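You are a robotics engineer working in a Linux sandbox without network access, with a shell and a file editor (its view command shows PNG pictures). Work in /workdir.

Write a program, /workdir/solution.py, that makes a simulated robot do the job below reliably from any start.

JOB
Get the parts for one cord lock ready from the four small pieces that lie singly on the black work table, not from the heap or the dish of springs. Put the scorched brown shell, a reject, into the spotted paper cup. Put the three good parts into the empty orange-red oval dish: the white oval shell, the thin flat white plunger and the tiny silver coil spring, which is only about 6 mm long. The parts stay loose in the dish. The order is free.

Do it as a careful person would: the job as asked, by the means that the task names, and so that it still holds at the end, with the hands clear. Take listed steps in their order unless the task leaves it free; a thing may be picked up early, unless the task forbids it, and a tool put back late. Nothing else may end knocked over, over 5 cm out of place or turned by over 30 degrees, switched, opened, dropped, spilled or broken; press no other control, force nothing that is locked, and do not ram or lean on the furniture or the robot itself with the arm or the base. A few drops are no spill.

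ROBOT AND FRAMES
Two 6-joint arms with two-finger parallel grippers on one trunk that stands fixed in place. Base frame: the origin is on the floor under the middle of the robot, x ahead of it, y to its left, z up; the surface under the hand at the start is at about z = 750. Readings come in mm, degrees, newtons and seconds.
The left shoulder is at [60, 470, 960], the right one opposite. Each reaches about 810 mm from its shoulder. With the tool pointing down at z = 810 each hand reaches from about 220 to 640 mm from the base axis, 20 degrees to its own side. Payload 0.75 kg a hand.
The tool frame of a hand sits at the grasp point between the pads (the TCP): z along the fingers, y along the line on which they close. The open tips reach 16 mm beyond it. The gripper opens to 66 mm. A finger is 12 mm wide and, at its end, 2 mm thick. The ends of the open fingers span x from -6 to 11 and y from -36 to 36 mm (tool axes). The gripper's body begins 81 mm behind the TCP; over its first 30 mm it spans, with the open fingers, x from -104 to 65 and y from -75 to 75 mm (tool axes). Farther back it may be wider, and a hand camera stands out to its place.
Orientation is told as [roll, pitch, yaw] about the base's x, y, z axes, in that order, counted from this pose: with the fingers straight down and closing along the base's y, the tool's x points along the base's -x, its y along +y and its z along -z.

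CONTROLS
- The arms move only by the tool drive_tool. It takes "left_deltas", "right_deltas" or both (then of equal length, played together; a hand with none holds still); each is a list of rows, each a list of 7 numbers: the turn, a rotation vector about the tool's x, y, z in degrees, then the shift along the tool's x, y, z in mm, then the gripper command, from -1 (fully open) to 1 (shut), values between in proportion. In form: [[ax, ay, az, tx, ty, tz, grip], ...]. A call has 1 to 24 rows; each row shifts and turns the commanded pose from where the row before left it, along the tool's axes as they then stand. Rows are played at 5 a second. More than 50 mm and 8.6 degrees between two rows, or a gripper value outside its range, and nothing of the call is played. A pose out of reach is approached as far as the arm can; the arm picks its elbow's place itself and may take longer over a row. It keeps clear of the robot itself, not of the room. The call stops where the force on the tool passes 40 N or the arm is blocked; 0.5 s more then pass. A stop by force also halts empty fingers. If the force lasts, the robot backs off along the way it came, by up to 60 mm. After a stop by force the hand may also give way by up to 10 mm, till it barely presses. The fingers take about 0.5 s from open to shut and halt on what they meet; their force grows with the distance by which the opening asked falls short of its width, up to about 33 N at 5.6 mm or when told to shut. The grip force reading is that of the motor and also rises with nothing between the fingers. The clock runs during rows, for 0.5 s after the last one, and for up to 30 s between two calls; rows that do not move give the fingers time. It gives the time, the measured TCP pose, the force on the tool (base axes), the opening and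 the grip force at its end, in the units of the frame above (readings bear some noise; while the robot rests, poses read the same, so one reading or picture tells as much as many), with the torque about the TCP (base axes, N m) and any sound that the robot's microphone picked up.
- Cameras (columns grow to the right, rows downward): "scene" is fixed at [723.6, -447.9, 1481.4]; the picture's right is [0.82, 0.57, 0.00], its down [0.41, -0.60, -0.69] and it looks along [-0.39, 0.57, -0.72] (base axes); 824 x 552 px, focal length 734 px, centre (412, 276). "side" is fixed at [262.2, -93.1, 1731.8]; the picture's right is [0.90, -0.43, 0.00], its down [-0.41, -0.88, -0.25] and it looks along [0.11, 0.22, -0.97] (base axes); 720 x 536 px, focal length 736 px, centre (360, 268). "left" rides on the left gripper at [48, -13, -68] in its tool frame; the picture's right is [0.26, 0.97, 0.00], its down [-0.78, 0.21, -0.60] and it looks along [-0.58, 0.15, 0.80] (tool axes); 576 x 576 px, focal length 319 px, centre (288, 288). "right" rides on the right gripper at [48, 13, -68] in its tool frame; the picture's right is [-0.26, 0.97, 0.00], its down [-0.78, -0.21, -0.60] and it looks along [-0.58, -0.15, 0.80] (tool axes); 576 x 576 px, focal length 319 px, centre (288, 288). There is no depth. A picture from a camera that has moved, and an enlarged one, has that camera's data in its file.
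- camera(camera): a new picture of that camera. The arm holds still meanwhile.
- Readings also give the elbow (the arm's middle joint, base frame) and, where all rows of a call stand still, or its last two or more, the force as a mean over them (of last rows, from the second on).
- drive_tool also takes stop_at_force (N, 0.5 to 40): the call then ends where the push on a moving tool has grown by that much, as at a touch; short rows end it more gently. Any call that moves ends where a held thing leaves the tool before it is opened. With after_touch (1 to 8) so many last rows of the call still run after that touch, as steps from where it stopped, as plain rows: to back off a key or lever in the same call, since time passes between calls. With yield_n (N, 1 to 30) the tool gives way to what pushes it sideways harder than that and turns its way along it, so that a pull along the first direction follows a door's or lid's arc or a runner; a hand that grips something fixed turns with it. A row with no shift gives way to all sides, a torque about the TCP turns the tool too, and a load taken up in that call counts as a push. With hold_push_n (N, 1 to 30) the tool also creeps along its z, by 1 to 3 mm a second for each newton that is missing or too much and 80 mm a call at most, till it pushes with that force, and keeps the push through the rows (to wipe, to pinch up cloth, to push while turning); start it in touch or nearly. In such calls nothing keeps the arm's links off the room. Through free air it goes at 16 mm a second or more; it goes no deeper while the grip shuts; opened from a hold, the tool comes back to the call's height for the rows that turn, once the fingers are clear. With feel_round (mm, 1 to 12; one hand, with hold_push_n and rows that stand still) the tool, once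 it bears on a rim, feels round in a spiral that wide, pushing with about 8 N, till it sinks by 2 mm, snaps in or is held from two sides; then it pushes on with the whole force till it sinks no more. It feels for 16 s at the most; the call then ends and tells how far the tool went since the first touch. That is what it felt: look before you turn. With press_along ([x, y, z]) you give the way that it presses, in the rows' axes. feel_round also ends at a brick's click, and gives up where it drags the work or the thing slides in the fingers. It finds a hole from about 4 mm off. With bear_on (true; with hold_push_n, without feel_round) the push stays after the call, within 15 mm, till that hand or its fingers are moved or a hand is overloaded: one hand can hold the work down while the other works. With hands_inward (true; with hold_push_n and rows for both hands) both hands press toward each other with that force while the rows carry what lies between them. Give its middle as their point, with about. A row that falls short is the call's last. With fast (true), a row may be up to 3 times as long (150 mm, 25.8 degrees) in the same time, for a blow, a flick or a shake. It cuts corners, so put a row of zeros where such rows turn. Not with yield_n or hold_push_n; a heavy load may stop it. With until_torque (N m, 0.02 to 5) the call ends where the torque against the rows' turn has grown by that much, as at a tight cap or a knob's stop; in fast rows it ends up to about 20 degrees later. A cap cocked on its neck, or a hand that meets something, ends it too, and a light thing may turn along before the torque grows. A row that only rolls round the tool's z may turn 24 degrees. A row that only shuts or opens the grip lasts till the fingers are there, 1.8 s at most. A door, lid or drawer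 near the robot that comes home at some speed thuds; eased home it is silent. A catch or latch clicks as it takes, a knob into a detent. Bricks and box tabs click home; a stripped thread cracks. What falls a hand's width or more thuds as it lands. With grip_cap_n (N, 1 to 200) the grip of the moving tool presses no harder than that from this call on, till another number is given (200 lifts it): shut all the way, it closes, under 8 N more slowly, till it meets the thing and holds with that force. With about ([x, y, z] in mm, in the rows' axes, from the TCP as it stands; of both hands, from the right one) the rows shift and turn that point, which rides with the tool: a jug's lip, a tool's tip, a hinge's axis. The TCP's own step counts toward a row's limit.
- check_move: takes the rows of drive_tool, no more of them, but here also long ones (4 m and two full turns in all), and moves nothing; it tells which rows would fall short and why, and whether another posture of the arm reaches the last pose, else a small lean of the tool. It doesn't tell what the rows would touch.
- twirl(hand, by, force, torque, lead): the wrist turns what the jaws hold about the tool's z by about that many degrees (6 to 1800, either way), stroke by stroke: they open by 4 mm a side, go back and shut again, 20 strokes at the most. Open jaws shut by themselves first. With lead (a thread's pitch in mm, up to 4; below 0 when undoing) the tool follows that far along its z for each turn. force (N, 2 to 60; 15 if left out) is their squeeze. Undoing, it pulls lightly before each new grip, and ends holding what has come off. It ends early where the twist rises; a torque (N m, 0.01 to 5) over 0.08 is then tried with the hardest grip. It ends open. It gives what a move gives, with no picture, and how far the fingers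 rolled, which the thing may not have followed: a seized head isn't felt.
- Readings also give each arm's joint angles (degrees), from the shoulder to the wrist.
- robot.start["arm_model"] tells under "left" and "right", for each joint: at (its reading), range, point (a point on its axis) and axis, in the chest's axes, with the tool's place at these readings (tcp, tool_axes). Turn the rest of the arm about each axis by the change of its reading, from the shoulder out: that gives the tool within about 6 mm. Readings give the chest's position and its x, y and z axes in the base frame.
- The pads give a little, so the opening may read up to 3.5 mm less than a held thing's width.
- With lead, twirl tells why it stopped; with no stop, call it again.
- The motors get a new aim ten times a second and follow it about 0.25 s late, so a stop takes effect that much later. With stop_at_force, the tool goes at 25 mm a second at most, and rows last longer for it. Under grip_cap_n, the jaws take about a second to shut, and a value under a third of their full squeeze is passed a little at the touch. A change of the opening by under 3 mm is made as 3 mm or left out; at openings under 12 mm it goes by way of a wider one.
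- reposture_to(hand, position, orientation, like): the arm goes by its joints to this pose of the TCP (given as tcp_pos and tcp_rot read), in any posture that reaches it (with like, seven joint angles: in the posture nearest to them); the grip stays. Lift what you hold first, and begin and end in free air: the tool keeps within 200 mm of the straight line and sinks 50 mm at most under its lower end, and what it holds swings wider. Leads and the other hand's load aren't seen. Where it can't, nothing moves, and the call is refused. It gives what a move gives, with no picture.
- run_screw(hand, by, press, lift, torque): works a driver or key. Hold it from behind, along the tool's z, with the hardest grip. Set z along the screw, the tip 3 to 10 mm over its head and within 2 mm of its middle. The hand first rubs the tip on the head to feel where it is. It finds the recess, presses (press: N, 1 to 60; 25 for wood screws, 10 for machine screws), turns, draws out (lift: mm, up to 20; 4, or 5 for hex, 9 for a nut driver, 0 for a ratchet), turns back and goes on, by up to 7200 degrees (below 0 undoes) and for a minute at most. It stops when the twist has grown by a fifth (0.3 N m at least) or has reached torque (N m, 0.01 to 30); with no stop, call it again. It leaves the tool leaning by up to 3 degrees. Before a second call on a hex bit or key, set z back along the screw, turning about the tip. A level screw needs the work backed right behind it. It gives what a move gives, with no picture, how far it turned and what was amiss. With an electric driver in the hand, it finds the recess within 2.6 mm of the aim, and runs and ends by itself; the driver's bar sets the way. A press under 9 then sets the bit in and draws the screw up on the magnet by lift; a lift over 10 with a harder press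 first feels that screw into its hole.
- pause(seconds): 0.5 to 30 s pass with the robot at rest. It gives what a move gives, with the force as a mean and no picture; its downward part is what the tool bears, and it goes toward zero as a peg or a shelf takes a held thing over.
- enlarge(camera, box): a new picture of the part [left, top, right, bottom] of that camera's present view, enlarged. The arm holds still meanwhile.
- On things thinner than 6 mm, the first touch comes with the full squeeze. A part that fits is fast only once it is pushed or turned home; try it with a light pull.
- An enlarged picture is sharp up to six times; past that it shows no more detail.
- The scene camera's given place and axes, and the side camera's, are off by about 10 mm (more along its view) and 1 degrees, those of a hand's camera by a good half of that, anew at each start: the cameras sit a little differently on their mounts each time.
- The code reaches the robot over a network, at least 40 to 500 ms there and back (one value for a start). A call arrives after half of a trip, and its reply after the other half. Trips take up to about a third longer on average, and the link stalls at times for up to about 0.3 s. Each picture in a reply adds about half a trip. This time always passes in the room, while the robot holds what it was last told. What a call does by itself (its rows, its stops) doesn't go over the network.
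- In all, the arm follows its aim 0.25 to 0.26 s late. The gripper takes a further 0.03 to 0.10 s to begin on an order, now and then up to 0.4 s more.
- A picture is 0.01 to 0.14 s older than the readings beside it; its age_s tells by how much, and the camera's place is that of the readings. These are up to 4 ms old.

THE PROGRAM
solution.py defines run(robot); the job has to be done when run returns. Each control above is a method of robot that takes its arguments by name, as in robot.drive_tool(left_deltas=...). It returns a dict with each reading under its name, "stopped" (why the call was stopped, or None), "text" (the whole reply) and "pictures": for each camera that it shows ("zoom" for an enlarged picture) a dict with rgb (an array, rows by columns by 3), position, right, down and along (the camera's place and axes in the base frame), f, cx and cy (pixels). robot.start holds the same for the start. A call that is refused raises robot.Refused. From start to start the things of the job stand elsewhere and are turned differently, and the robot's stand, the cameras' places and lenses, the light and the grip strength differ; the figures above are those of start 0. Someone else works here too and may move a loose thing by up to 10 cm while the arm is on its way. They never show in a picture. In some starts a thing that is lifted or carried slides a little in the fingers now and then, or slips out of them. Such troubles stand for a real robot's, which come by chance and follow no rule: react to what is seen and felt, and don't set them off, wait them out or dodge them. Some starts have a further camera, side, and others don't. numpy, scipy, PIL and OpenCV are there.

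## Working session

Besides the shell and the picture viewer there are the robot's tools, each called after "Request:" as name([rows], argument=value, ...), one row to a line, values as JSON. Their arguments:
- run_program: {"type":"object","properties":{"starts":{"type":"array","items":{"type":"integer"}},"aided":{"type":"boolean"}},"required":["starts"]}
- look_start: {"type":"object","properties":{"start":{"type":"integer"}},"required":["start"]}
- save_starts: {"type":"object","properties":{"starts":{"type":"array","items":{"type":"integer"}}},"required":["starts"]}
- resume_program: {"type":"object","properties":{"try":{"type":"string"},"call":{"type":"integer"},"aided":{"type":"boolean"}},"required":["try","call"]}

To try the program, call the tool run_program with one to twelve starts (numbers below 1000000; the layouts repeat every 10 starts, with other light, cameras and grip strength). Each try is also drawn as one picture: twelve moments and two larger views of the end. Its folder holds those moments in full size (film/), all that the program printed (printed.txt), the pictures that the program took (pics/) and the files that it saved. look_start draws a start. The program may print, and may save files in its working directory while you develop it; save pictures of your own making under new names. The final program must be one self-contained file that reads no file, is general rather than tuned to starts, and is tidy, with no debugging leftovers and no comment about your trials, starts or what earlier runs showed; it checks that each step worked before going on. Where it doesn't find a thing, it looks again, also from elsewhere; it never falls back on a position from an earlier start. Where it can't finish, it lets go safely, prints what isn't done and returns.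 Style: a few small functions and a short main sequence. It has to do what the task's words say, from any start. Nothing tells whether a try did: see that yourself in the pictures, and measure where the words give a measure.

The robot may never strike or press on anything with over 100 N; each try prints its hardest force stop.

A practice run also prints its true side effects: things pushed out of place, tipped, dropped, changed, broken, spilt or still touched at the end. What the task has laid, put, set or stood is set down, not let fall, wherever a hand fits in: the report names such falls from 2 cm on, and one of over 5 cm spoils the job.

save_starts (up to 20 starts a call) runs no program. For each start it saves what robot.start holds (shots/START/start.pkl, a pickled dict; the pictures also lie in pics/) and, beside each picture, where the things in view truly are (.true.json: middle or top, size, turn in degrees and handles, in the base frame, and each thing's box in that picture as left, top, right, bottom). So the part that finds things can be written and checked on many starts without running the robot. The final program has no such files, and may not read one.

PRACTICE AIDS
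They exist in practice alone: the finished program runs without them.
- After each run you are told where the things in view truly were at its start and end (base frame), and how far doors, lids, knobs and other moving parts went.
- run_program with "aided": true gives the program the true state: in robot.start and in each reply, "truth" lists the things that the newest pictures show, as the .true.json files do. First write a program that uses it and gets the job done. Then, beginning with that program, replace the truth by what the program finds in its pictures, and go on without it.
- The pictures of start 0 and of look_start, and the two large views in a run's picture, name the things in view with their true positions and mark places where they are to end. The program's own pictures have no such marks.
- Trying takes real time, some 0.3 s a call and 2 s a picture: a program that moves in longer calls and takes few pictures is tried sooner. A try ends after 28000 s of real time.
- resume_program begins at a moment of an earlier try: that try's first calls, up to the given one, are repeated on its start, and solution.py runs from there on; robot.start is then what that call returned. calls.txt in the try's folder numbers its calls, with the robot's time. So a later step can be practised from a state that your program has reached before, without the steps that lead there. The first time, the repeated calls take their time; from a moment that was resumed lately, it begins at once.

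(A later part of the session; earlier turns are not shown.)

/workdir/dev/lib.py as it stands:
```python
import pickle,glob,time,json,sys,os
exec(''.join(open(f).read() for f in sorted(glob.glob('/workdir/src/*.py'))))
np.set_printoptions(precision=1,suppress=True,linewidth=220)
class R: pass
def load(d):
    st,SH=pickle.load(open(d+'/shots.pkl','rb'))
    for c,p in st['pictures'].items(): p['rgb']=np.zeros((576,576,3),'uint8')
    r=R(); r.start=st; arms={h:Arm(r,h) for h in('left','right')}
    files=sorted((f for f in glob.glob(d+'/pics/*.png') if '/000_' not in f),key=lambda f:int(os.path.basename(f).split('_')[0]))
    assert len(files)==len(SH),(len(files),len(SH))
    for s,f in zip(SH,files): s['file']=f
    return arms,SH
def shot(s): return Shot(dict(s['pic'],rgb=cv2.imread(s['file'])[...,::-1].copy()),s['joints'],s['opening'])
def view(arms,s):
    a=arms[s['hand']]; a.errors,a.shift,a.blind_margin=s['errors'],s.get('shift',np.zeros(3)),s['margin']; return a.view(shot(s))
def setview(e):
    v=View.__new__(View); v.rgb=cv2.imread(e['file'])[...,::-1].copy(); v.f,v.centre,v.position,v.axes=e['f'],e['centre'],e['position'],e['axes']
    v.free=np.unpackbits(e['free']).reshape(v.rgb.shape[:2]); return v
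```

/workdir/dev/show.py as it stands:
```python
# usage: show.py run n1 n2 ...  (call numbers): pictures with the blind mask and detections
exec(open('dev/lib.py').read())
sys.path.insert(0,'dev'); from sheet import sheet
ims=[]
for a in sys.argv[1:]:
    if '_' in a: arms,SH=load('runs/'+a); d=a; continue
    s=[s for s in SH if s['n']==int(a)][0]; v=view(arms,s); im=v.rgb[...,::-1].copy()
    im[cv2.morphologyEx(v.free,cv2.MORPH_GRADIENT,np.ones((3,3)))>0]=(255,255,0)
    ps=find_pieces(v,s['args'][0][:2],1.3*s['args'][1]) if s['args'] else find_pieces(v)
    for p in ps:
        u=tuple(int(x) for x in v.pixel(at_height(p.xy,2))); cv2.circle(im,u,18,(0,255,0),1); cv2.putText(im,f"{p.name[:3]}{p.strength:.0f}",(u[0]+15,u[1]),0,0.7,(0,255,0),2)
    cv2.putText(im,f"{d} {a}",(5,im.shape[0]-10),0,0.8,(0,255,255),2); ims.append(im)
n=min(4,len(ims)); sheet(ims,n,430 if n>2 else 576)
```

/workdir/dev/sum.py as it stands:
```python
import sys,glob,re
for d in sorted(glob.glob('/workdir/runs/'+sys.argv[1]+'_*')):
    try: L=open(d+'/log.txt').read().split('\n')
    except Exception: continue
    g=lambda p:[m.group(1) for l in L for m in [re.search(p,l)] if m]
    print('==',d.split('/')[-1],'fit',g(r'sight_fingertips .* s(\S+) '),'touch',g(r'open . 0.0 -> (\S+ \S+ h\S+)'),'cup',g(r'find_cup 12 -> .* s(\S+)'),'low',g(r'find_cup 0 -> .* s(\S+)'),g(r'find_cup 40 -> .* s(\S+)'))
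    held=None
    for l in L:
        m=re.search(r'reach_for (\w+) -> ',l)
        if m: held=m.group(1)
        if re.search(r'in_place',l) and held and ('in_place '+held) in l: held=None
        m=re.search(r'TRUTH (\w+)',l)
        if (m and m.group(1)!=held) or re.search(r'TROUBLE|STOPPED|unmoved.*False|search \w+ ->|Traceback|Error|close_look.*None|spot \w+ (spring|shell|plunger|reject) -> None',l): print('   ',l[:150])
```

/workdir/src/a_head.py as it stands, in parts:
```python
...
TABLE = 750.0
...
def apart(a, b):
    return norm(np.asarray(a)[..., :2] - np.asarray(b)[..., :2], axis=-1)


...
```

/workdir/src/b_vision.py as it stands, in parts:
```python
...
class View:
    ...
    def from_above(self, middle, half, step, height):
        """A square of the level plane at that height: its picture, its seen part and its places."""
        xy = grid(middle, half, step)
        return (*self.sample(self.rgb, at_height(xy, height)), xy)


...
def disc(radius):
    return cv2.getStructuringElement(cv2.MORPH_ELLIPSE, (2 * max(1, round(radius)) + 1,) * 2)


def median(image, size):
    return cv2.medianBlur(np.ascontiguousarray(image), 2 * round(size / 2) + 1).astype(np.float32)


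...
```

Request:
run_program(starts=[60,67,69,70,77,79,52,41,43,44,48,59], aided=true)

```text
start 60: the program ran to its end; ended at 382 s after 336 calls; force stops 0; side effects: none; picture: runs/014_start60/film.png
truly, at the start (base frame, mm): scorched reject shell middle [550.0, 30.0, 754.0], turned 90.0 degrees; spotted paper cup middle [600.0, 116.0, 788.0], turned -15.0 degrees; cord lock shell middle [370.0, 120.0, 754.0], turned -180.0 degrees; orange dish middle [426.0, -56.0, 763.0], turned -89.0 degrees; cord lock plunger middle [290.0, -110.0, 752.0], turned 0.0 degrees; bench scale tare button middle [534.0, -185.0, 769.0], slid to -0.0 (shut 0.0, open 2.0); bench scale middle [620.0, -130.0, 759.0], turned -90.0 degrees; parts scoop middle [598.0, -262.0, 771.0], turned -180.0 degrees
truly, at the end (base frame, mm): scorched reject shell middle [603.0, 110.0, 758.0], turned 148.0 degrees; spotted paper cup middle [599.0, 116.0, 788.0], turned -14.0 degrees; cord lock shell middle [421.0, -13.0, 758.0], turned 157.0 degrees; orange dish middle [427.0, -55.0, 763.0], turned -89.0 degrees; cord lock plunger middle [425.0, -91.0, 756.0], turned 0.0 degrees; small spring middle [423.0, -61.0, 755.0], turned 90.0 degrees; spring stock bag middle [572.0, -445.0, 761.0]; shell stock bag middle [569.0, -551.0, 766.0]; bench scale tare button middle [534.0, -185.0, 769.0], slid to -0.0 (shut 0.0, open 2.0); parts scoop middle [598.0, -262.0, 771.0], turned -180.0 degrees; plastic tub middle [605.0, -650.0, 793.0], turned 90.0 degrees
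truly, parts that move: bench scale tare button slides from 0 (shut) to 2 (open) mm: -0 at the start, -0 to -0 on the way, -0 at the end; work lamp switch slides from 0 (shut) to 2 (open) mm: -0 at the start, -0 to -0 on the way, -0 at the end
All four pieces are in place.

start 67: the program ran to its end; ended at 363 s after 289 calls; force stops 0; side effects: none; picture: runs/014_start67/film.png
truly, at the start (base frame, mm): scorched reject shell middle [550.0, 30.0, 754.0], turned 90.0 degrees; spotted paper cup middle [591.0, 124.0, 788.0], turned 31.0 degrees; cord lock shell middle [370.0, 120.0, 754.0], turned 180.0 degrees; orange dish middle [430.0, -70.0, 763.0], turned 90.0 degrees; cord lock plunger middle [290.0, -110.0, 752.0], turned 0.0 degrees; bench scale tare button middle [534.0, -185.0, 769.0], slid to -0.0 (shut 0.0, open 2.0); bench scale middle [620.0, -130.0, 759.0], turned -90.0 degrees; parts scoop middle [598.0, -262.0, 771.0], turned 180.0 degrees
truly, at the end (base frame, mm): scorched reject shell middle [610.0, 76.0, 758.0], turned 87.0 degrees; spotted paper cup middle [609.0, 76.0, 788.0], turned 31.0 degrees; cord lock shell middle [430.0, -30.0, 758.0], turned 150.0 degrees; orange dish middle [430.0, -71.0, 763.0], turned 90.0 degrees; cord lock plunger middle [428.0, -109.0, 756.0], turned 0.0 degrees; small spring middle [429.0, -73.0, 755.0], turned 89.0 degrees; spring stock bag middle [572.0, -445.0, 761.0]; shell stock bag middle [569.0, -552.0, 766.0]; bench scale tare button middle [534.0, -185.0, 769.0], slid to -0.0 (shut 0.0, open 2.0); parts scoop middle [598.0, -262.0, 771.0], turned 180.0 degrees; plastic tub middle [605.0, -650.0, 793.0], turned 90.0 degrees
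truly, parts that move: bench scale tare button slides from 0 (shut) to 2 (open) mm: -0 at the start, -0 to -0 on the way, -0 at the end; work lamp switch slides from 0 (shut) to 2 (open) mm: -0 at the start, -0 to -0 on the way, -0 at the end
All four pieces are in place.

start 69: the program ran to its end; ended at 313 s after 280 calls; force stops 0; side effects: none; picture: runs/014_start69/film.png
truly, at the start (base frame, mm): scorched reject shell middle [550.0, 30.0, 754.0], turned 90.0 degrees; spotted paper cup middle [617.0, 42.0, 788.0], turned -177.0 degrees; cord lock shell middle [370.0, 120.0, 754.0], turned 180.0 degrees; orange dish middle [430.0, -70.0, 763.0], turned 90.0 degrees; cord lock plunger middle [290.0, -110.0, 752.0], turned 0.0 degrees; bench scale tare button middle [534.0, -185.0, 769.0], slid to -0.0 (shut 0.0, open 2.0)
truly, at the end (base frame, mm): scorched reject shell middle [546.0, 107.0, 758.0], turned 83.0 degrees; spotted paper cup middle [545.0, 109.0, 788.0], turned -171.0 degrees; cord lock shell middle [425.0, -28.0, 758.0], turned 149.0 degrees; orange dish middle [430.0, -70.0, 763.0], turned 90.0 degrees; cord lock plunger middle [431.0, -106.0, 756.0], turned 0.0 degrees; small spring middle [423.0, -78.0, 755.0], turned 90.0 degrees; spring stock bag middle [572.0, -445.0, 761.0]; shell stock bag middle [569.0, -552.0, 766.0]; bench scale tare button middle [534.0, -185.0, 769.0], slid to -0.0 (shut 0.0, open 2.0); parts scoop middle [598.0, -262.0, 771.0], turned 180.0 degrees; plastic tub middle [605.0, -650.0, 793.0], turned 90.0 degrees
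truly, parts that move: bench scale tare button slides from 0 (shut) to 2 (open) mm: -0 at the start, -0 to -0 on the way, -0 at the end; work lamp switch slides from 0 (shut) to 2 (open) mm: -0 at the start, -0 to -0 on the way, -0 at the end
All four pieces are in place.

start 70: the program ran to its end; ended at 477 s after 339 calls; force stops 0; side effects: none; picture: runs/014_start70/film.png
truly, at the start (base frame, mm): scorched reject shell middle [550.0, 30.0, 754.0], turned 90.0 degrees; spotted paper cup middle [600.0, 116.0, 788.0], turned -15.0 degrees; cord lock shell middle [370.0, 120.0, 754.0], turned 180.0 degrees; orange dish middle [426.0, -56.0, 763.0], turned -89.0 degrees; cord lock plunger middle [290.0, -110.0, 752.0], turned 0.0 degrees; bench scale tare button middle [534.0, -185.0, 769.0], slid to -0.0 (shut 0.0, open 2.0)
truly, at the end (base frame, mm): scorched reject shell middle [600.0, 113.0, 758.0], turned 151.0 degrees; spotted paper cup middle [599.0, 116.0, 788.0], turned -14.0 degrees; cord lock shell middle [420.0, -17.0, 758.0], turned 137.0 degrees; orange dish middle [425.0, -60.0, 763.0], turned -88.0 degrees; cord lock plunger middle [426.0, -96.0, 756.0], turned 0.0 degrees; small spring middle [424.0, -63.0, 755.0], turned 90.0 degrees; spring stock bag middle [572.0, -445.0, 761.0]; shell stock bag middle [569.0, -552.0, 766.0]; bench scale tare button middle [534.0, -185.0, 769.0], slid to -0.0 (shut 0.0, open 2.0); parts scoop middle [598.0, -262.0, 771.0], turned 180.0 degrees; plastic tub middle [605.0, -650.0, 793.0], turned 90.0 degrees
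truly, parts that move: bench scale tare button slides from 0 (shut) to 2 (open) mm: -0 at the start, -0 to -0 on the way, -0 at the end; work lamp switch slides from 0 (shut) to 2 (open) mm: -0 at the start, -0 to -0 on the way, -0 at the end
All four pieces are in place.

start 77: the program ran to its end; ended at 356 s after 256 calls; force stops 0; side effects: none; picture: runs/014_start77/film.png
truly, at the start (base frame, mm): scorched reject shell middle [550.0, 30.0, 754.0], turned 90.0 degrees; spotted paper cup middle [591.0, 124.0, 788.0], turned 31.0 degrees; cord lock shell middle [370.0, 120.0, 754.0], turned 180.0 degrees; orange dish middle [430.0, -70.0, 763.0], turned 90.0 degrees; cord lock plunger middle [290.0, -110.0, 752.0], turned 0.0 degrees; bench scale tare button middle [534.0, -185.0, 769.0], slid to -0.0 (shut 0.0, open 2.0)
truly, at the end (base frame, mm): scorched reject shell middle [484.0, 113.0, 758.0], turned -53.0 degrees; spotted paper cup middle [496.0, 115.0, 788.0], turned 28.0 degrees; cord lock shell middle [426.0, -27.0, 758.0], turned 150.0 degrees; orange dish middle [430.0, -70.0, 763.0], turned 90.0 degrees; cord lock plunger middle [424.0, -110.0, 756.0], turned -1.0 degrees; small spring middle [428.0, -75.0, 755.0], turned 89.0 degrees; spring stock bag middle [572.0, -445.0, 761.0]; shell stock bag middle [569.0, -552.0, 766.0]; bench scale tare button middle [534.0, -185.0, 769.0], slid to -0.0 (shut 0.0, open 2.0); parts scoop middle [598.0, -262.0, 771.0], turned 180.0 degrees; plastic tub middle [605.0, -650.0, 793.0], turned 90.0 degrees
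truly, parts that move: bench scale tare button slides from 0 (shut) to 2 (open) mm: -0 at the start, -0 to -0 on the way, -0 at the end; work lamp switch slides from 0 (shut) to 2 (open) mm: -0 at the start, -0 to -0 on the way, -0 at the end
With the reject: the left arm was stopped: stopped in row 3 (left hand): the held thing left the tool; the commanded pose is now the measured one.
All four pieces are in place.

start 79: the program ran to its end; ended at 497 s after 350 calls; force stops 0; side effects: none; picture: runs/014_start79/film.png
truly, at the start (base frame, mm): scorched reject shell middle [550.0, 30.0, 754.0], turned 90.0 degrees; spotted paper cup middle [617.0, 42.0, 788.0], turned -177.0 degrees; cord lock shell middle [370.0, 120.0, 754.0], turned 180.0 degrees; orange dish middle [430.0, -70.0, 763.0], turned 90.0 degrees; cord lock plunger middle [290.0, -110.0, 752.0], turned 0.0 degrees; bench scale tare button middle [534.0, -185.0, 769.0], slid to -0.0 (shut 0.0, open 2.0); bench scale middle [620.0, -130.0, 759.0], turned -90.0 degrees; parts scoop middle [598.0, -262.0, 771.0], turned 180.0 degrees
truly, at the end (base frame, mm): scorched reject shell middle [615.0, 41.0, 758.0], turned 148.0 degrees; spotted paper cup middle [617.0, 42.0, 788.0], turned -177.0 degrees; cord lock shell middle [422.0, -25.0, 758.0], turned 151.0 degrees; orange dish middle [430.0, -69.0, 763.0], turned 90.0 degrees; cord lock plunger middle [430.0, -106.0, 756.0], turned 0.0 degrees; small spring middle [428.0, -73.0, 755.0], turned 90.0 degrees; spring stock bag middle [572.0, -445.0, 761.0]; shell stock bag middle [569.0, -552.0, 766.0]; bench scale tare button middle [534.0, -185.0, 769.0], slid to -0.0 (shut 0.0, open 2.0); parts scoop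 middle [598.0, -262.0, 771.0], turned 180.0 degrees; plastic tub middle [605.0, -650.0, 793.0], turned 90.0 degrees
truly, parts that move: bench scale tare button slides from 0 (shut) to 2 (open) mm: -0 at the start, -0 to -0 on the way, -0 at the end; work lamp switch slides from 0 (shut) to 2 (open) mm: -0 at the start, -0 to -0 on the way, -0 at the end
All four pieces are in place.

start 52: the program ran to its end; ended at 299 s after 285 calls; force stops 0; side effects: none; picture: runs/014_start52/film.png
truly, at the start (base frame, mm): scorched reject shell middle [500.0, 130.0, 754.0], turned 90.0 degrees; spotted paper cup middle [429.0, 149.0, 788.0], turned -114.0 degrees; cord lock shell middle [320.0, 220.0, 754.0], turned 180.0 degrees; orange dish middle [327.0, -42.0, 763.0], turned 91.0 degrees; cord lock plunger middle [240.0, -10.0, 752.0], turned 0.0 degrees; bench scale tare button middle [484.0, -85.0, 769.0], slid to -0.0 (shut 0.0, open 2.0); bench scale middle [570.0, -30.0, 759.0], turned -90.0 degrees; parts scoop middle [548.0, -162.0, 771.0], turned 180.0 degrees; work lamp middle [730.0, 111.0, 978.0], turned 0.0 degrees; spring stock bag middle [522.0, -345.0, 761.0]
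truly, at the end (base frame, mm): scorched reject shell middle [430.0, 155.0, 758.0], turned 88.0 degrees; spotted paper cup middle [429.0, 149.0, 788.0], turned -113.0 degrees; cord lock shell middle [326.0, 1.0, 758.0], turned -179.0 degrees; orange dish middle [327.0, -42.0, 763.0], turned 91.0 degrees; cord lock plunger middle [330.0, -80.0, 756.0], turned -5.0 degrees; small spring middle [325.0, -39.0, 755.0], turned 90.0 degrees; shell stock bag middle [519.0, -452.0, 766.0]; spring stock bag middle [522.0, -345.0, 761.0]; plastic tub middle [555.0, -550.0, 793.0], turned 90.0 degrees; lid middle [280.0, -750.0, 809.0], turned 90.0 degrees; lidded box middle [280.0, -750.0, 780.0], turned 90.0 degrees; clear cup middle [655.0, -365.0, 785.0], turned 90.0 degrees; cord lock plunger middle [630.0, -526.0, 752.0], turned 50.0 degrees; parts scoop middle [548.0, -162.0, 771.0], turned 180.0 degrees; bench scale tare button middle [484.0, -85.0, 769.0], slid to -0.0 (shut 0.0, open 2.0)
truly, parts that move: bench scale tare button slides from 0 (shut) to 2 (open) mm: -0 at the start, -0 to -0 on the way, -0 at the end; work lamp switch slides from 0 (shut) to 2 (open) mm: -0 at the start, -0 to -0 on the way, -0 at the end
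All four pieces are in place.

start 41: the program ran to its end; ended at 302 s after 278 calls; force stops 0; side effects: none; picture: runs/014_start41/film.png
truly, at the start (base frame, mm): scorched reject shell middle [500.0, 80.0, 754.0], turned 90.0 degrees; spotted paper cup middle [436.0, 232.0, 788.0], turned 27.0 degrees; cord lock shell middle [320.0, 170.0, 754.0], turned 180.0 degrees; orange dish middle [338.0, -74.0, 763.0], turned 82.0 degrees; cord lock plunger middle [240.0, -60.0, 752.0], turned 0.0 degrees; bench scale tare button middle [484.0, -135.0, 769.0], slid to -0.0 (shut 0.0, open 2.0); bench scale middle [570.0, -80.0, 759.0], turned -90.0 degrees; parts scoop middle [548.0, -212.0, 771.0], turned 180.0 degrees; spring stock bag middle [522.0, -395.0, 761.0]
truly, at the end (base frame, mm): scorched reject shell middle [432.0, 240.0, 758.0], turned 91.0 degrees; spotted paper cup middle [435.0, 232.0, 788.0], turned 28.0 degrees; cord lock shell middle [339.0, -32.0, 758.0], turned 179.0 degrees; orange dish middle [339.0, -73.0, 763.0], turned 82.0 degrees; cord lock plunger middle [335.0, -109.0, 756.0], turned 0.0 degrees; small spring middle [336.0, -76.0, 755.0], turned 90.0 degrees; spring stock bag middle [522.0, -395.0, 761.0]; shell stock bag middle [519.0, -502.0, 766.0]; plastic tub middle [555.0, -600.0, 793.0], turned 90.0 degrees; parts scoop middle [548.0, -212.0, 771.0], turned 180.0 degrees; bench scale tare button middle [484.0, -135.0, 769.0], slid to -0.0 (shut 0.0, open 2.0); clear cup middle [655.0, -415.0, 785.0], turned 90.0 degrees; lid middle [280.0, -800.0, 809.0], turned 90.0 degrees; cord lock plunger middle [630.0, -576.0, 752.0], turned 50.0 degrees; lidded box middle [280.0, -800.0, 780.0],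 turned 90.0 degrees
truly, parts that move: bench scale tare button slides from 0 (shut) to 2 (open) mm: -0 at the start, -0 to -0 on the way, -0 at the end; work lamp switch slides from 0 (shut) to 2 (open) mm: -0 at the start, -0 to -0 on the way, -0 at the end
All four pieces are in place.

start 43: the program ran to its end; ended at 1027 s after 754 calls; force stops 0; side effects: none; picture: runs/014_start43/film.png
truly, at the start (base frame, mm): scorched reject shell middle [500.0, 80.0, 754.0], turned 90.0 degrees; spotted paper cup middle [579.0, 196.0, 788.0], turned -172.0 degrees; cord lock shell middle [320.0, 170.0, 754.0], turned 180.0 degrees; orange dish middle [380.0, -20.0, 763.0], turned 90.0 degrees; cord lock plunger middle [240.0, -60.0, 752.0], turned 0.0 degrees; bench scale tare button middle [484.0, -135.0, 769.0], slid to -0.0 (shut 0.0, open 2.0); bench scale middle [570.0, -80.0, 759.0], turned -90.0 degrees; parts scoop middle [548.0, -212.0, 771.0], turned 180.0 degrees; spring stock bag middle [522.0, -395.0, 761.0]
truly, at the end (base frame, mm): scorched reject shell middle [501.0, 195.0, 758.0], turned 90.0 degrees; spotted paper cup middle [502.0, 199.0, 788.0], turned -166.0 degrees; cord lock shell middle [383.0, 20.0, 758.0], turned 179.0 degrees; orange dish middle [381.0, -19.0, 763.0], turned 90.0 degrees; cord lock plunger middle [382.0, -29.0, 756.0], turned 0.0 degrees; spring stock bag middle [522.0, -395.0, 761.0]; shell stock bag middle [519.0, -502.0, 766.0]; plastic tub middle [555.0, -600.0, 793.0], turned 90.0 degrees; parts scoop middle [548.0, -212.0, 771.0], turned 180.0 degrees; bench scale tare button middle [484.0, -135.0, 769.0], slid to -0.0 (shut 0.0, open 2.0); clear cup middle [655.0, -415.0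, 785.0], turned 90.0 degrees; lid middle [280.0, -800.0, 809.0], turned 90.0 degrees; lidded box middle [280.0, -800.0, 780.0], turned 90.0 degrees; cord lock plunger middle [630.0, -576.0, 752.0], turned 50.0 degrees
truly, parts that move: bench scale tare button slides from 0 (shut) to 2 (open) mm: -0 at the start, -0 to -0 on the way, -0 at the end; work lamp switch slides from 0 (shut) to 2 (open) mm: -0 at the start, -0 to -0 on the way, -0 at the end
With the spring: the spring is not where it was.
With the spring: the spring is not where it was.
With the spring: the spring is nowhere to be seen.
With the spring: the spring is nowhere to be seen.
With the spring: the spring is nowhere to be seen.
With the spring: the spring is not where it was.
With the spring: the spring is not where it was.
With the spring: the spring is nowhere to be seen.
With the spring: the spring is nowhere to be seen.
With the spring: the spring is nowhere to be seen.
With the spring: the spring is nowhere to be seen.
Not in place: spring

start 44: the program ran to its end; ended at 350 s after 310 calls; force stops 0; side effects: none; picture: runs/014_start44/film.png
truly, at the start (base frame, mm): scorched reject shell middle [550.0, 130.0, 754.0], turned 90.0 degrees; spotted paper cup middle [612.0, 272.0, 788.0], turned 82.0 degrees; cord lock shell middle [370.0, 220.0, 754.0], turned 180.0 degrees; orange dish middle [430.0, 30.0, 763.0], turned 90.0 degrees; cord lock plunger middle [290.0, -10.0, 752.0], turned 0.0 degrees; bench scale tare button middle [534.0, -85.0, 769.0], slid to -0.0 (shut 0.0, open 2.0); bench scale middle [620.0, -30.0, 759.0], turned -90.0 degrees; parts scoop middle [598.0, -162.0, 771.0], turned 180.0 degrees; work lamp middle [780.0, 111.0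, 978.0], turned 0.0 degrees
truly, at the end (base frame, mm): scorched reject shell middle [608.0, 274.0, 758.0], turned 167.0 degrees; spotted paper cup middle [612.0, 272.0, 788.0], turned 82.0 degrees; cord lock shell middle [423.0, 68.0, 758.0], turned 179.0 degrees; orange dish middle [429.0, 30.0, 763.0], turned 90.0 degrees; cord lock plunger middle [425.0, -7.0, 756.0], turned 6.0 degrees; small spring middle [426.0, 29.0, 755.0], turned 93.0 degrees; shell stock bag middle [569.0, -452.0, 766.0]; spring stock bag middle [572.0, -345.0, 761.0]; lid middle [330.0, -750.0, 809.0], turned 90.0 degrees; plastic tub middle [605.0, -550.0, 793.0], turned 90.0 degrees; lidded box middle [330.0, -750.0, 780.0], turned 90.0 degrees
truly, parts that move: bench scale tare button slides from 0 (shut) to 2 (open) mm: -0 at the start, -0 to -0 on the way, -0 at the end; work lamp switch slides from 0 (shut) to 2 (open) mm: -0 at the start, -0 to -0 on the way, -0 at the end
With the reject: the left arm was stopped: stopped in row 3 (left hand): the held thing left the tool; the commanded pose is now the measured one.
All four pieces are in place.

start 48: the program ran to its end; ended at 305 s after 280 calls; force stops 0; side effects: none; picture: runs/014_start48/film.png
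truly, at the start (base frame, mm): scorched reject shell middle [500.0, 80.0, 754.0], turned 90.0 degrees; spotted paper cup middle [537.0, 211.0, 788.0], turned -54.0 degrees; cord lock shell middle [320.0, 170.0, 754.0], turned 180.0 degrees; orange dish middle [343.0, -5.0, 763.0], turned 86.0 degrees; cord lock plunger middle [240.0, -60.0, 752.0], turned 0.0 degrees; bench scale tare button middle [484.0, -135.0, 769.0], slid to -0.0 (shut 0.0, open 2.0); bench scale middle [570.0, -80.0, 759.0], turned -90.0 degrees; parts scoop middle [548.0, -212.0, 771.0], turned 180.0 degrees; spring stock bag middle [522.0, -395.0, 761.0]
truly, at the end (base frame, mm): scorched reject shell middle [535.0, 218.0, 758.0], turned 97.0 degrees; spotted paper cup middle [537.0, 211.0, 788.0], turned -54.0 degrees; cord lock shell middle [344.0, 35.0, 758.0], turned 180.0 degrees; orange dish middle [343.0, -5.0, 763.0], turned 86.0 degrees; cord lock plunger middle [339.0, -43.0, 756.0], turned 3.0 degrees; small spring middle [337.0, -12.0, 755.0], turned 91.0 degrees; spring stock bag middle [522.0, -395.0, 761.0]; shell stock bag middle [519.0, -502.0, 766.0]; plastic tub middle [555.0, -600.0, 793.0], turned 90.0 degrees; parts scoop middle [548.0, -212.0, 771.0], turned 180.0 degrees; bench scale tare button middle [484.0, -135.0, 769.0], slid to -0.0 (shut 0.0, open 2.0); clear cup middle [655.0, -415.0, 785.0], turned 90.0 degrees; cord lock plunger middle [630.0, -576.0, 752.0], turned 50.0 degrees
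truly, parts that move: bench scale tare button slides from 0 (shut) to 2 (open) mm: -0 at the start, -0 to -0 on the way, -0 at the end; work lamp switch slides from 0 (shut) to 2 (open) mm: -0 at the start, -0 to -0 on the way, -0 at the end
All four pieces are in place.

start 59: the program ran to its end; ended at 1469 s after 1067 calls; force stops 11, the hardest at 40 N; side effects: none; picture: runs/014_start59/film.png
truly, at the start (base frame, mm): scorched reject shell middle [550.0, 30.0, 754.0], turned 90.0 degrees; spotted paper cup middle [617.0, 42.0, 788.0], turned -177.0 degrees; cord lock shell middle [370.0, 120.0, 754.0], turned -180.0 degrees; orange dish middle [430.0, -70.0, 763.0], turned 90.0 degrees; cord lock plunger middle [290.0, -110.0, 752.0], turned 0.0 degrees; bench scale tare button middle [534.0, -185.0, 769.0], slid to -0.0 (shut 0.0, open 2.0); parts scoop middle [598.0, -262.0, 771.0], turned -180.0 degrees; bench scale middle [620.0, -130.0, 759.0], turned -90.0 degrees; spring stock bag middle [572.0, -445.0, 761.0]; work lamp middle [780.0, 11.0, 978.0], turned 0.0 degrees
truly, at the end (base frame, mm): scorched reject shell middle [548.0, 6.0, 754.0], turned -77.0 degrees; spotted paper cup middle [695.0, 9.0, 788.0], turned -176.0 degrees; cord lock shell middle [424.0, -28.0, 758.0], turned 132.0 degrees; orange dish middle [430.0, -70.0, 763.0], turned 90.0 degrees; cord lock plunger middle [428.0, -108.0, 756.0], turned 0.0 degrees; spring stock bag middle [572.0, -445.0, 761.0]; shell stock bag middle [569.0, -551.0, 766.0]; bench scale tare button middle [534.0, -185.0, 769.0], slid to -0.0 (shut 0.0, open 2.0); parts scoop middle [598.0, -262.0, 771.0], turned -180.0 degrees; plastic tub middle [605.0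, -650.0, 793.0], turned 90.0 degrees; clear cup middle [705.0, -465.0, 785.0], turned 90.0 degrees
truly, parts that move: bench scale tare button slides from 0 (shut) to 2 (open) mm: -0 at the start, -0 to -0 on the way, -0 at the end; work lamp switch slides from 0 (shut) to 2 (open) mm: -0 at the start, -0 to -0 on the way, -0 at the end
With the reject: the right arm was stopped: stopped in row 1 (right hand): the force on the tool passed its limit at 40 N (the readings are from after the stop); the commanded pose is now the measured one.
With the reject: the right arm was stopped: stopped in row 1 (right hand): the force on the tool passed its limit at 40 N (the readings are from after the stop); the commanded pose is now the measured one.
With the reject: the right arm was stopped: stopped in row 2 (right hand): the force on the tool passed its limit at 40 N (the readings are from after the stop); the commanded pose is now the measured one.
With the reject: the right arm was stopped: stopped in row 1 (right hand): the force on the tool passed its limit at 40 N (the readings are from after the stop); the commanded pose is now the measured one.
With the reject: the right arm was stopped: stopped in row 1 (right hand): the force on the tool passed its limit at 40 N (the readings are from after the stop); the commanded pose is now the measured one.
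With the reject: the right arm was stopped: stopped in row 1 (right hand): the force on the tool passed its limit at 40 N (the readings are from after the stop); the commanded pose is now the measured one.
With the spring: the place is out of reach.
With the spring: the spring is nowhere to be seen.
With the spring: the spring is nowhere to be seen.
With the spring: the spring is nowhere to be seen.
With the spring: the place is out of reach.
With the reject: the right arm was stopped: stopped in row 1 (right hand): the force on the tool passed its limit at 40 N (the readings are from after the stop); the commanded pose is now the measured one.
With the reject: the right arm was stopped: stopped in row 1 (right hand): the held thing left the tool; the commanded pose is now the measured one.
With the reject: the reject is not where it was.
With the reject: the reject is not where it was.
With the reject: the reject is not where it was.
With the reject: the reject is not where it was.
With the reject: the reject is not where it was.
Not in place: spring, reject
```

```bash
cd /workdir && python3 dev/sum.py 014 | cut -c1-260 | awk '/^==/{n=0} n++<22'
```

```text
== 014_start41 fit ['0.93', '0.97'] touch ['16.2 10.0 h3.9', '14.6 8.7 h0.6', '2.4 11.8 h1.1', '16.3 9.6 h5.3'] cup ['0.97'] low ['0.98'] ['0.98']
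== 014_start43 fit ['1.00', '0.99'] touch ['16.2 10.3 h1.5', '14.6 10.1 h1.4', '2.5 10.8 h1.4', '16.2 9.8 h2.7'] cup ['0.94'] low ['1.00'] ['1.00']
    207 217s close_look right spring -> None cpu0.1
    211 220s search spring -> None cpu0.4
    218 237s TRUTH cup [579. 196. 788.] -> [502. 199. 788.]
    221 239s close_look left spring -> None cpu0.0
    221 239s reach_for spring TROUBLE the spring is not where it was
    232 255s spot left spring -> None cpu0.3
    234 259s spot left spring -> None cpu0.3
    237 266s spot left spring -> None cpu0.3
    240 272s close_look left spring -> None cpu0.1
    240 272s spot left spring -> None cpu0.4
    242 275s spot left spring -> None cpu0.3
    244 277s spot left spring -> None cpu0.2
    246 280s spot left spring -> None cpu0.3
    248 282s spot left spring -> None cpu0.3
    250 285s spot left spring -> None cpu0.3
    252 290s spot left spring -> None cpu0.3
    256 298s spot right spring -> None cpu0.3
    258 301s spot right spring -> None cpu0.3
    260 303s spot right spring -> None cpu0.3
    262 306s spot right spring -> None cpu0.3
    264 308s spot right spring -> None cpu0.3
== 014_start44 fit ['1.00', '1.00'] touch ['16.1 9.9 h1.8', '14.6 9.7 h3.8', '2.5 11.4 h1.9', '16.1 9.3 h4.0', '16.3 9.4 h2.3'] cup ['0.89'] low ['0.90'] ['0.90']
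    230 260s STOPPED stopped in row 3 (left hand): the held thing left the tool; the commanded pose is now the measured one
    230 260s put_in_cup left reject TROUBLE the left arm was stopped: stopped in row 3 (left hand): the held thing left the tool; the commanded pose is no
    237 270s search reject -> None cpu0.4
== 014_start48 fit ['0.96', '0.99'] touch ['16.2 8.8 h0.9', '14.9 9.0 h3.1', '2.3 13.1 h2.3', '16.2 8.9 h0.6'] cup ['0.91'] low ['0.95'] ['0.95']
== 014_start52 fit ['0.94', '1.00'] touch ['16.3 10.4 h0.1', '15.0 10.7 h0.5', '2.5 10.6 h1.5', '16.1 9.7 h0.7'] cup ['0.98'] low ['1.00'] ['1.00']
== 014_start59 fit ['1.00', '1.00'] touch ['16.3 8.7 h3.0', '14.9 8.8 h2.2', '2.4 14.0 h2.7', '19.9 9.5 h1.8', '21.4 7.9 h2.0', '19.7 9.3 h2.0', '19.7 9.4 h2.5', '19.7 8.5 h2.4', '19.7 8.8 h4.7', '19.7 9.0 h1.7'] cup [] low [] []
    203 224s close_look right spring -> None cpu0.0
    206 227s spot right spring -> None cpu0.3
    209 231s close_look right spring -> None cpu0.0
    209 231s spot right spring -> None cpu0.3
    212 239s spot right spring -> None cpu0.3
    215 244s close_look right spring -> None cpu0.1
    215 244s spot right spring -> None cpu0.4
    217 247s spot right spring -> None cpu0.3
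    220 250s close_look right spring -> None cpu0.0
    220 250s spot right spring -> None cpu0.3
    223 252s close_look right spring -> None cpu0.0
    223 252s spot right spring -> None cpu0.4
    225 255s spot right spring -> None cpu0.3
    228 258s close_look right spring -> None cpu0.0
    228 258s spot right spring -> None cpu0.4
    230 263s spot right spring -> None cpu0.3
    234 272s spot left spring -> None cpu0.3
    237 276s search spring -> None cpu4.3
    245 292s TRUTH cup [617.  42. 788.] -> [695.   9. 788.]
    318 369s search reject -> None cpu0.4
    352 408s STOPPED stopped in row 1 (right hand): the force on the tool passed its limit at 40 N (the readings are from after the stop); the commanded p
== 014_start60 fit ['0.99', '0.99'] touch ['16.2 9.0 h2.9', '15.0 9.0 h1.4', '2.5 10.4 h1.8', '20.0 9.2 h2.0', '16.2 9.9 h3.2'] cup ['0.90'] low ['0.88'] ['0.88']
    261 296s search reject -> None cpu0.4
== 014_start67 fit ['0.99', '1.00'] touch ['16.2 11.9 h1.7', '14.8 8.8 h1.9', '2.3 11.8 h2.5', '20.3 8.9 h0.9'] cup ['0.95'] low ['0.92'] ['0.92']
    207 265s TRUTH cup [591. 124. 788.] -> [609.  76. 788.]
== 014_start69 fit ['0.99', '0.99'] touch ['16.1 11.8 h3.0', '14.7 10.9 h1.8', '2.4 12.7 h1.7', '19.2 10.5 h2.8'] cup ['0.85'] low ['0.99'] ['0.99']
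    205 233s TRUTH cup [617.  42. 788.] -> [546. 109. 788.]
== 014_start70 fit ['0.97', '0.98'] touch ['16.2 8.9 h3.2', '14.8 9.4 h1.7', '2.4 11.4 h1.5', '19.7 9.6 h4.7', '16.5 9.2 h3.0'] cup ['0.87'] low ['0.76'] ['0.76']
    260 366s search reject -> None cpu0.4
== 014_start77 fit ['0.99', '0.99'] touch ['16.2 9.1 h2.5', '15.0 9.4 h1.5', '2.4 11.2 h1.8', '22.8 9.6 h3.4'] cup ['0.82'] low [] []
    202 283s TRUTH cup [591. 124. 788.] -> [493. 103. 788.]
    236 329s STOPPED stopped in row 3 (left hand): the held thing left the tool; the commanded pose is now the measured one
    236 329s put_in_cup left reject TROUBLE the left arm was stopped: stopped in row 3 (left hand): the held thing left the tool; the commanded pose is no
== 014_start79 fit ['0.99', '0.99'] touch ['16.1 10.7 h2.5', '14.6 10.8 h1.6', '2.3 11.7 h2.3', '19.9 11.3 h0.7', '16.1 11.3 h1.8'] cup ['0.82'] low ['0.72'] ['0.72']
    270 384s search reject -> None cpu0.4
```

```bash
cd /workdir && awk '$1>=150 && $1<=222' runs/014_start43/log.txt | grep -v 'step\|lift' | cut -c1-170 | tail -62; python3 dev/show.py 014_start43 207 211 221 014_start59 203
```

```text
151 166s     shot r 31
151 166s spot right dish -> dish[392. -28.] 88 s0.83 err[ 11. -12.] cpu0.2
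151 166s look_into dish ->  cpu0.2
151 166s in_place spring -> False cpu0.2
151 166s plan_grasp right spring -> plan right c2.3 tip[246.8  61.7 750. ] aim[0. 0. 6.] o18.4 cpu0.3
151 166s plan_release right spring 17 -> plan right c41.2 tip[392. -28. 754.] aim[4. 0. 0.] o26.0 cpu0.1
151 166s plan_grasp left spring -> plan left c1.0 tip[246.8  61.7 750. ] aim[0. 0. 6.] o18.4 cpu0.3
151 166s plan_release left spring 17 -> plan left c43.3 tip[392. -28. 754.] aim[  8.   -8.9 -48. ] o26.0 cpu0.1
151 166s plan_grasp right spring -> plan right c2.3 tip[246.8  61.7 750. ] aim[0. 0. 6.] o18.4 cpu0.3
152 170s     open r 18.4 -> 17.9 0.1 h168.6
154 172s     shot r 32
154 172s find_cup 120 0.33 -> cup[540.1 107.3]  s0.50 err[-38.9 -88.7] cpu0.1
155 172s     shot r 33 [246.8  61.7 752. ] 32
155 172s close_look right spring -> spring[253.2  41. ] w3.4@90/11.0 s23.8 err[15.2 -9. ] cpu0.0
155 172s plan_grasp right spring -> plan right c0.8 tip[253.2  41.  750. ] aim[0. 0. 0.] o18.9 cpu0.3
156 174s     open r 18.9 -> 17.9 0.1 h130.5
160 177s     shot r 34 [253.2  41.  752. ] 32
160 177s close_look right spring -> spring[253.4  42.3] w3.3@90/11.1 s19.3 err[15.4 -7.7] cpu0.0
172 186s reach_for spring -> plan right c0.8 tip[253.2  41.  750. ] aim[0. 0. 0.] o18.9 cpu1.9
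173 188s     open r 0.0 -> 2.5 10.8 h1.4
180 194s take right spring -> None cpu0.0
180 194s plan_release right spring 2.5 -> plan right c41.2 tip[392. -28. 754.] aim[4. 0. 0.] o11.5 cpu0.1
181 196s TRUTH spring [240.  53. 796.] -> [370. -23. 796.]
182 196s     shot r 35
182 196s dish_unmoved dish[392. -28.] 88 s0.83 err[ 11. -12.] -> True cpu0.0
196 208s     open r 11.5 -> 11.5 0.1 h8.9
202 213s put_in_dish right spring -> True cpu0.2
204 216s     open r 66.0 -> 65.8 0.0 h112.8
206 217s     shot r 36
206 217s spot right dish -> dish[392. -31.] 88 s0.84 err[ 11. -12.] cpu0.2
206 217s look_into dish ->  cpu0.2
207 217s     shot r 37 [395.2 -24.9 752. ] 32
207 217s close_look right spring -> None cpu0.1
207 217s in_place spring -> False cpu0.3
208 219s     open r 66.0 -> 65.8 0.1 h168.5
210 220s     shot r 38
211 220s     shot r 39 [647.8 244.6 752. ] 32
211 220s close_look right spring -> spring[641.7 206.4] w6.5@90/16.4 s34.7 err[263.7 226.4] cpu0.0
211 220s spot right spring -> spring[641.7 206.4] w6.5@90/16.4 s34.7 err[263.7 226.4] cpu0.3
211 220s search spring -> None cpu0.4
211 220s plan_grasp right spring -> plan right cinf tip[641.7 206.4 750. ] aim[ 6.6  3.9 29.4] o22.0 cpu0.0
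211 220s plan_release right spring 17 -> plan right c40.9 tip[392. -31. 754.] aim[ 0.  0. 30.] o26.0 cpu0.1
211 220s plan_grasp left spring -> plan left c328.1 tip[641.7 206.4 750. ] aim[  2.2 -45.6 -72. ] o17.0 cpu0.3
211 220s plan_release left spring 17 -> plan left c43.5 tip[392. -31. 754.] aim[  8.   -8.9 -48. ] o26.0 cpu0.1
212 225s plan_grasp left spring -> plan left c328.1 tip[641.7 206.4 750. ] aim[  2.2 -45.6 -72. ] o17.0 cpu0.3
213 228s     open l 17.0 -> 17.1 0.1 h220.6
215 232s     shot l 40
215 232s find_cup 120 0.33 -> cup[707.3 230.2]  s0.67 err[128.3  34.2] cpu0.1
216 232s     shot l 41 [641.7 206.4 752. ] 32
216 232s close_look left spring -> spring[648.8 169. ] w3.3@0/9.0 s10.4 err[270.8 189. ] cpu0.0
216 232s plan_grasp left spring -> plan left c143.8 tip[648.8 169.  750. ] aim[  30.7   10.8 -150. ] o23.3 cpu0.2
217 234s     open l 23.3 -> 23.0 0.0 h98.3
218 237s TRUTH cup [579. 196. 788.] -> [502. 199. 788.]
221 239s     shot l 42 [648.8 169.  752. ] 32
221 239s close_look left spring -> None cpu0.0
221 239s reach_for spring TROUBLE the spring is not where it was
222 241s     open l 66.0 -> 66.1 0.0 h38.0
```

View /workdir/pics/v.png

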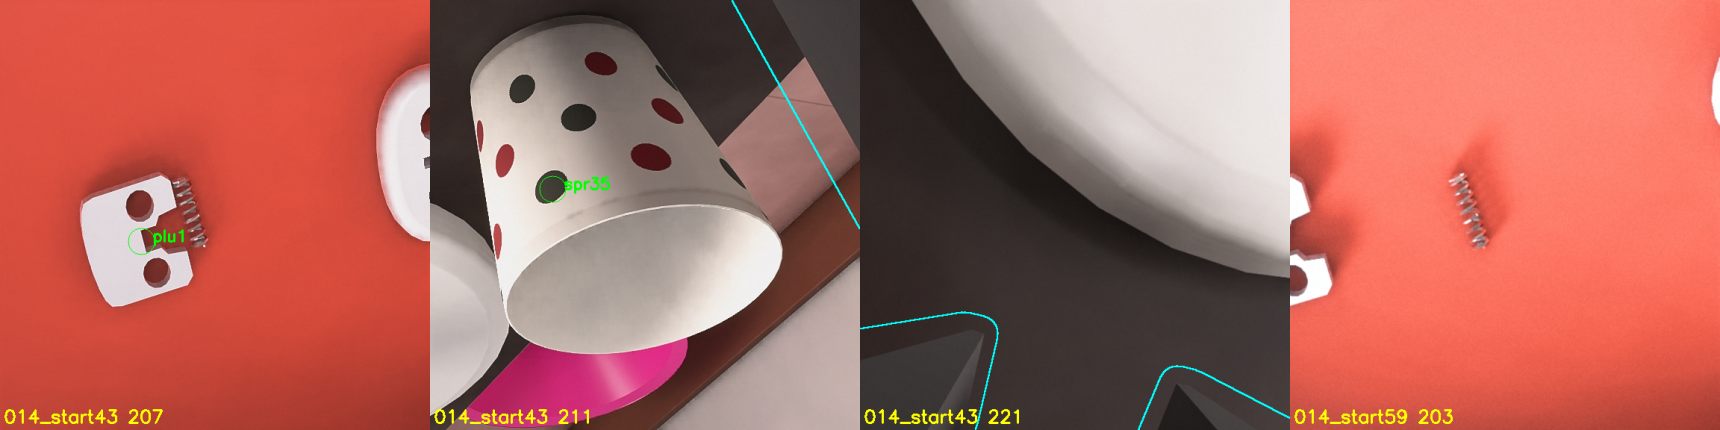

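```bash
cd /workdir && cat > dev/mkspr.py <<'E'
# cache top-down blue/rgb crops of all zoom looks, with truth
exec(open('dev/lib.py').read())
rows=[]
for d in sorted(glob.glob('runs/009*')+glob.glob('runs/01*')):
    arms,SH=load(d)
    for s in SH:
        if not s['args'] or s['args'][1]!=32: continue
        v=view(arms,s); mid=s['args'][0][:2]
        rgb,seen,xy=v.from_above(mid,41.6,0.2,2)
        seen &= apart(xy, v.position) < 1.3 * (v.position[2] - TABLE) + 100
        if not seen.any(): continue
        rgb[~seen]=np.median(rgb[seen],0)
        rows.append(dict(run=d[5:],n=s['n'],rgb=rgb,seen=np.packbits(seen),mid=mid,pos=v.position,truth=s['truth']))
print(len(rows)); pickle.dump(rows,open('dev/zoom.pkl','wb'))
E
python3 dev/mkspr.py; ls -la dev/zoom.pkl
cat > dev/t24.py <<'E'
exec(open('dev/lib.py').read())
sys.path.insert(0,'dev'); from sheet import sheet
R=pickle.load(open('dev/zoom.pkl','rb'))
want=[('014_start43',207),('014_start43',211),('014_start43',216),('014_start59',203),('013_start44',202),('014_start43',155),('012_start31',429),('014_start59',237)]
ims=[]
for r in R:
    if (r['run'],r['n']) in want:
        rgb=r['rgb']; b=rgb[...,2]
        th=cv2.morphologyEx(cv2.GaussianBlur(b,(0,0),0.7),cv2.MORPH_TOPHAT,disc(4)).astype(np.float32)
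        g=cv2.GaussianBlur(th,(0,0),3.5)
        print(r['run'],r['n'],np.median(g),g.max())
        ims.append(np.vstack([rgb[...,::-1],np.dstack([np.clip(g*8,0,255).astype('uint8')]*3)]))
cv2.imwrite('pics/v.png',cv2.resize(np.vstack([np.hstack(ims[:4]),np.hstack(ims[4:8])]),None,fx=0.8,fy=0.8))
E
python3 dev/t24.py
```

```text
932
-rw-r--r-- 1 agent agent 506996089 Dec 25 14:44 dev/zoom.pkl
012_start31 429 0.83354557 26.177338
013_start44 202 0.18966831 63.99372
014_start43 155 0.19329861 39.122288
014_start43 207 0.30220866 70.55267
014_start43 211 0.2314755 41.681305
014_start43 216 0.28404284 47.744144
014_start59 203 0.56437683 80.03106
014_start59 237 0.828666 80.44175
```

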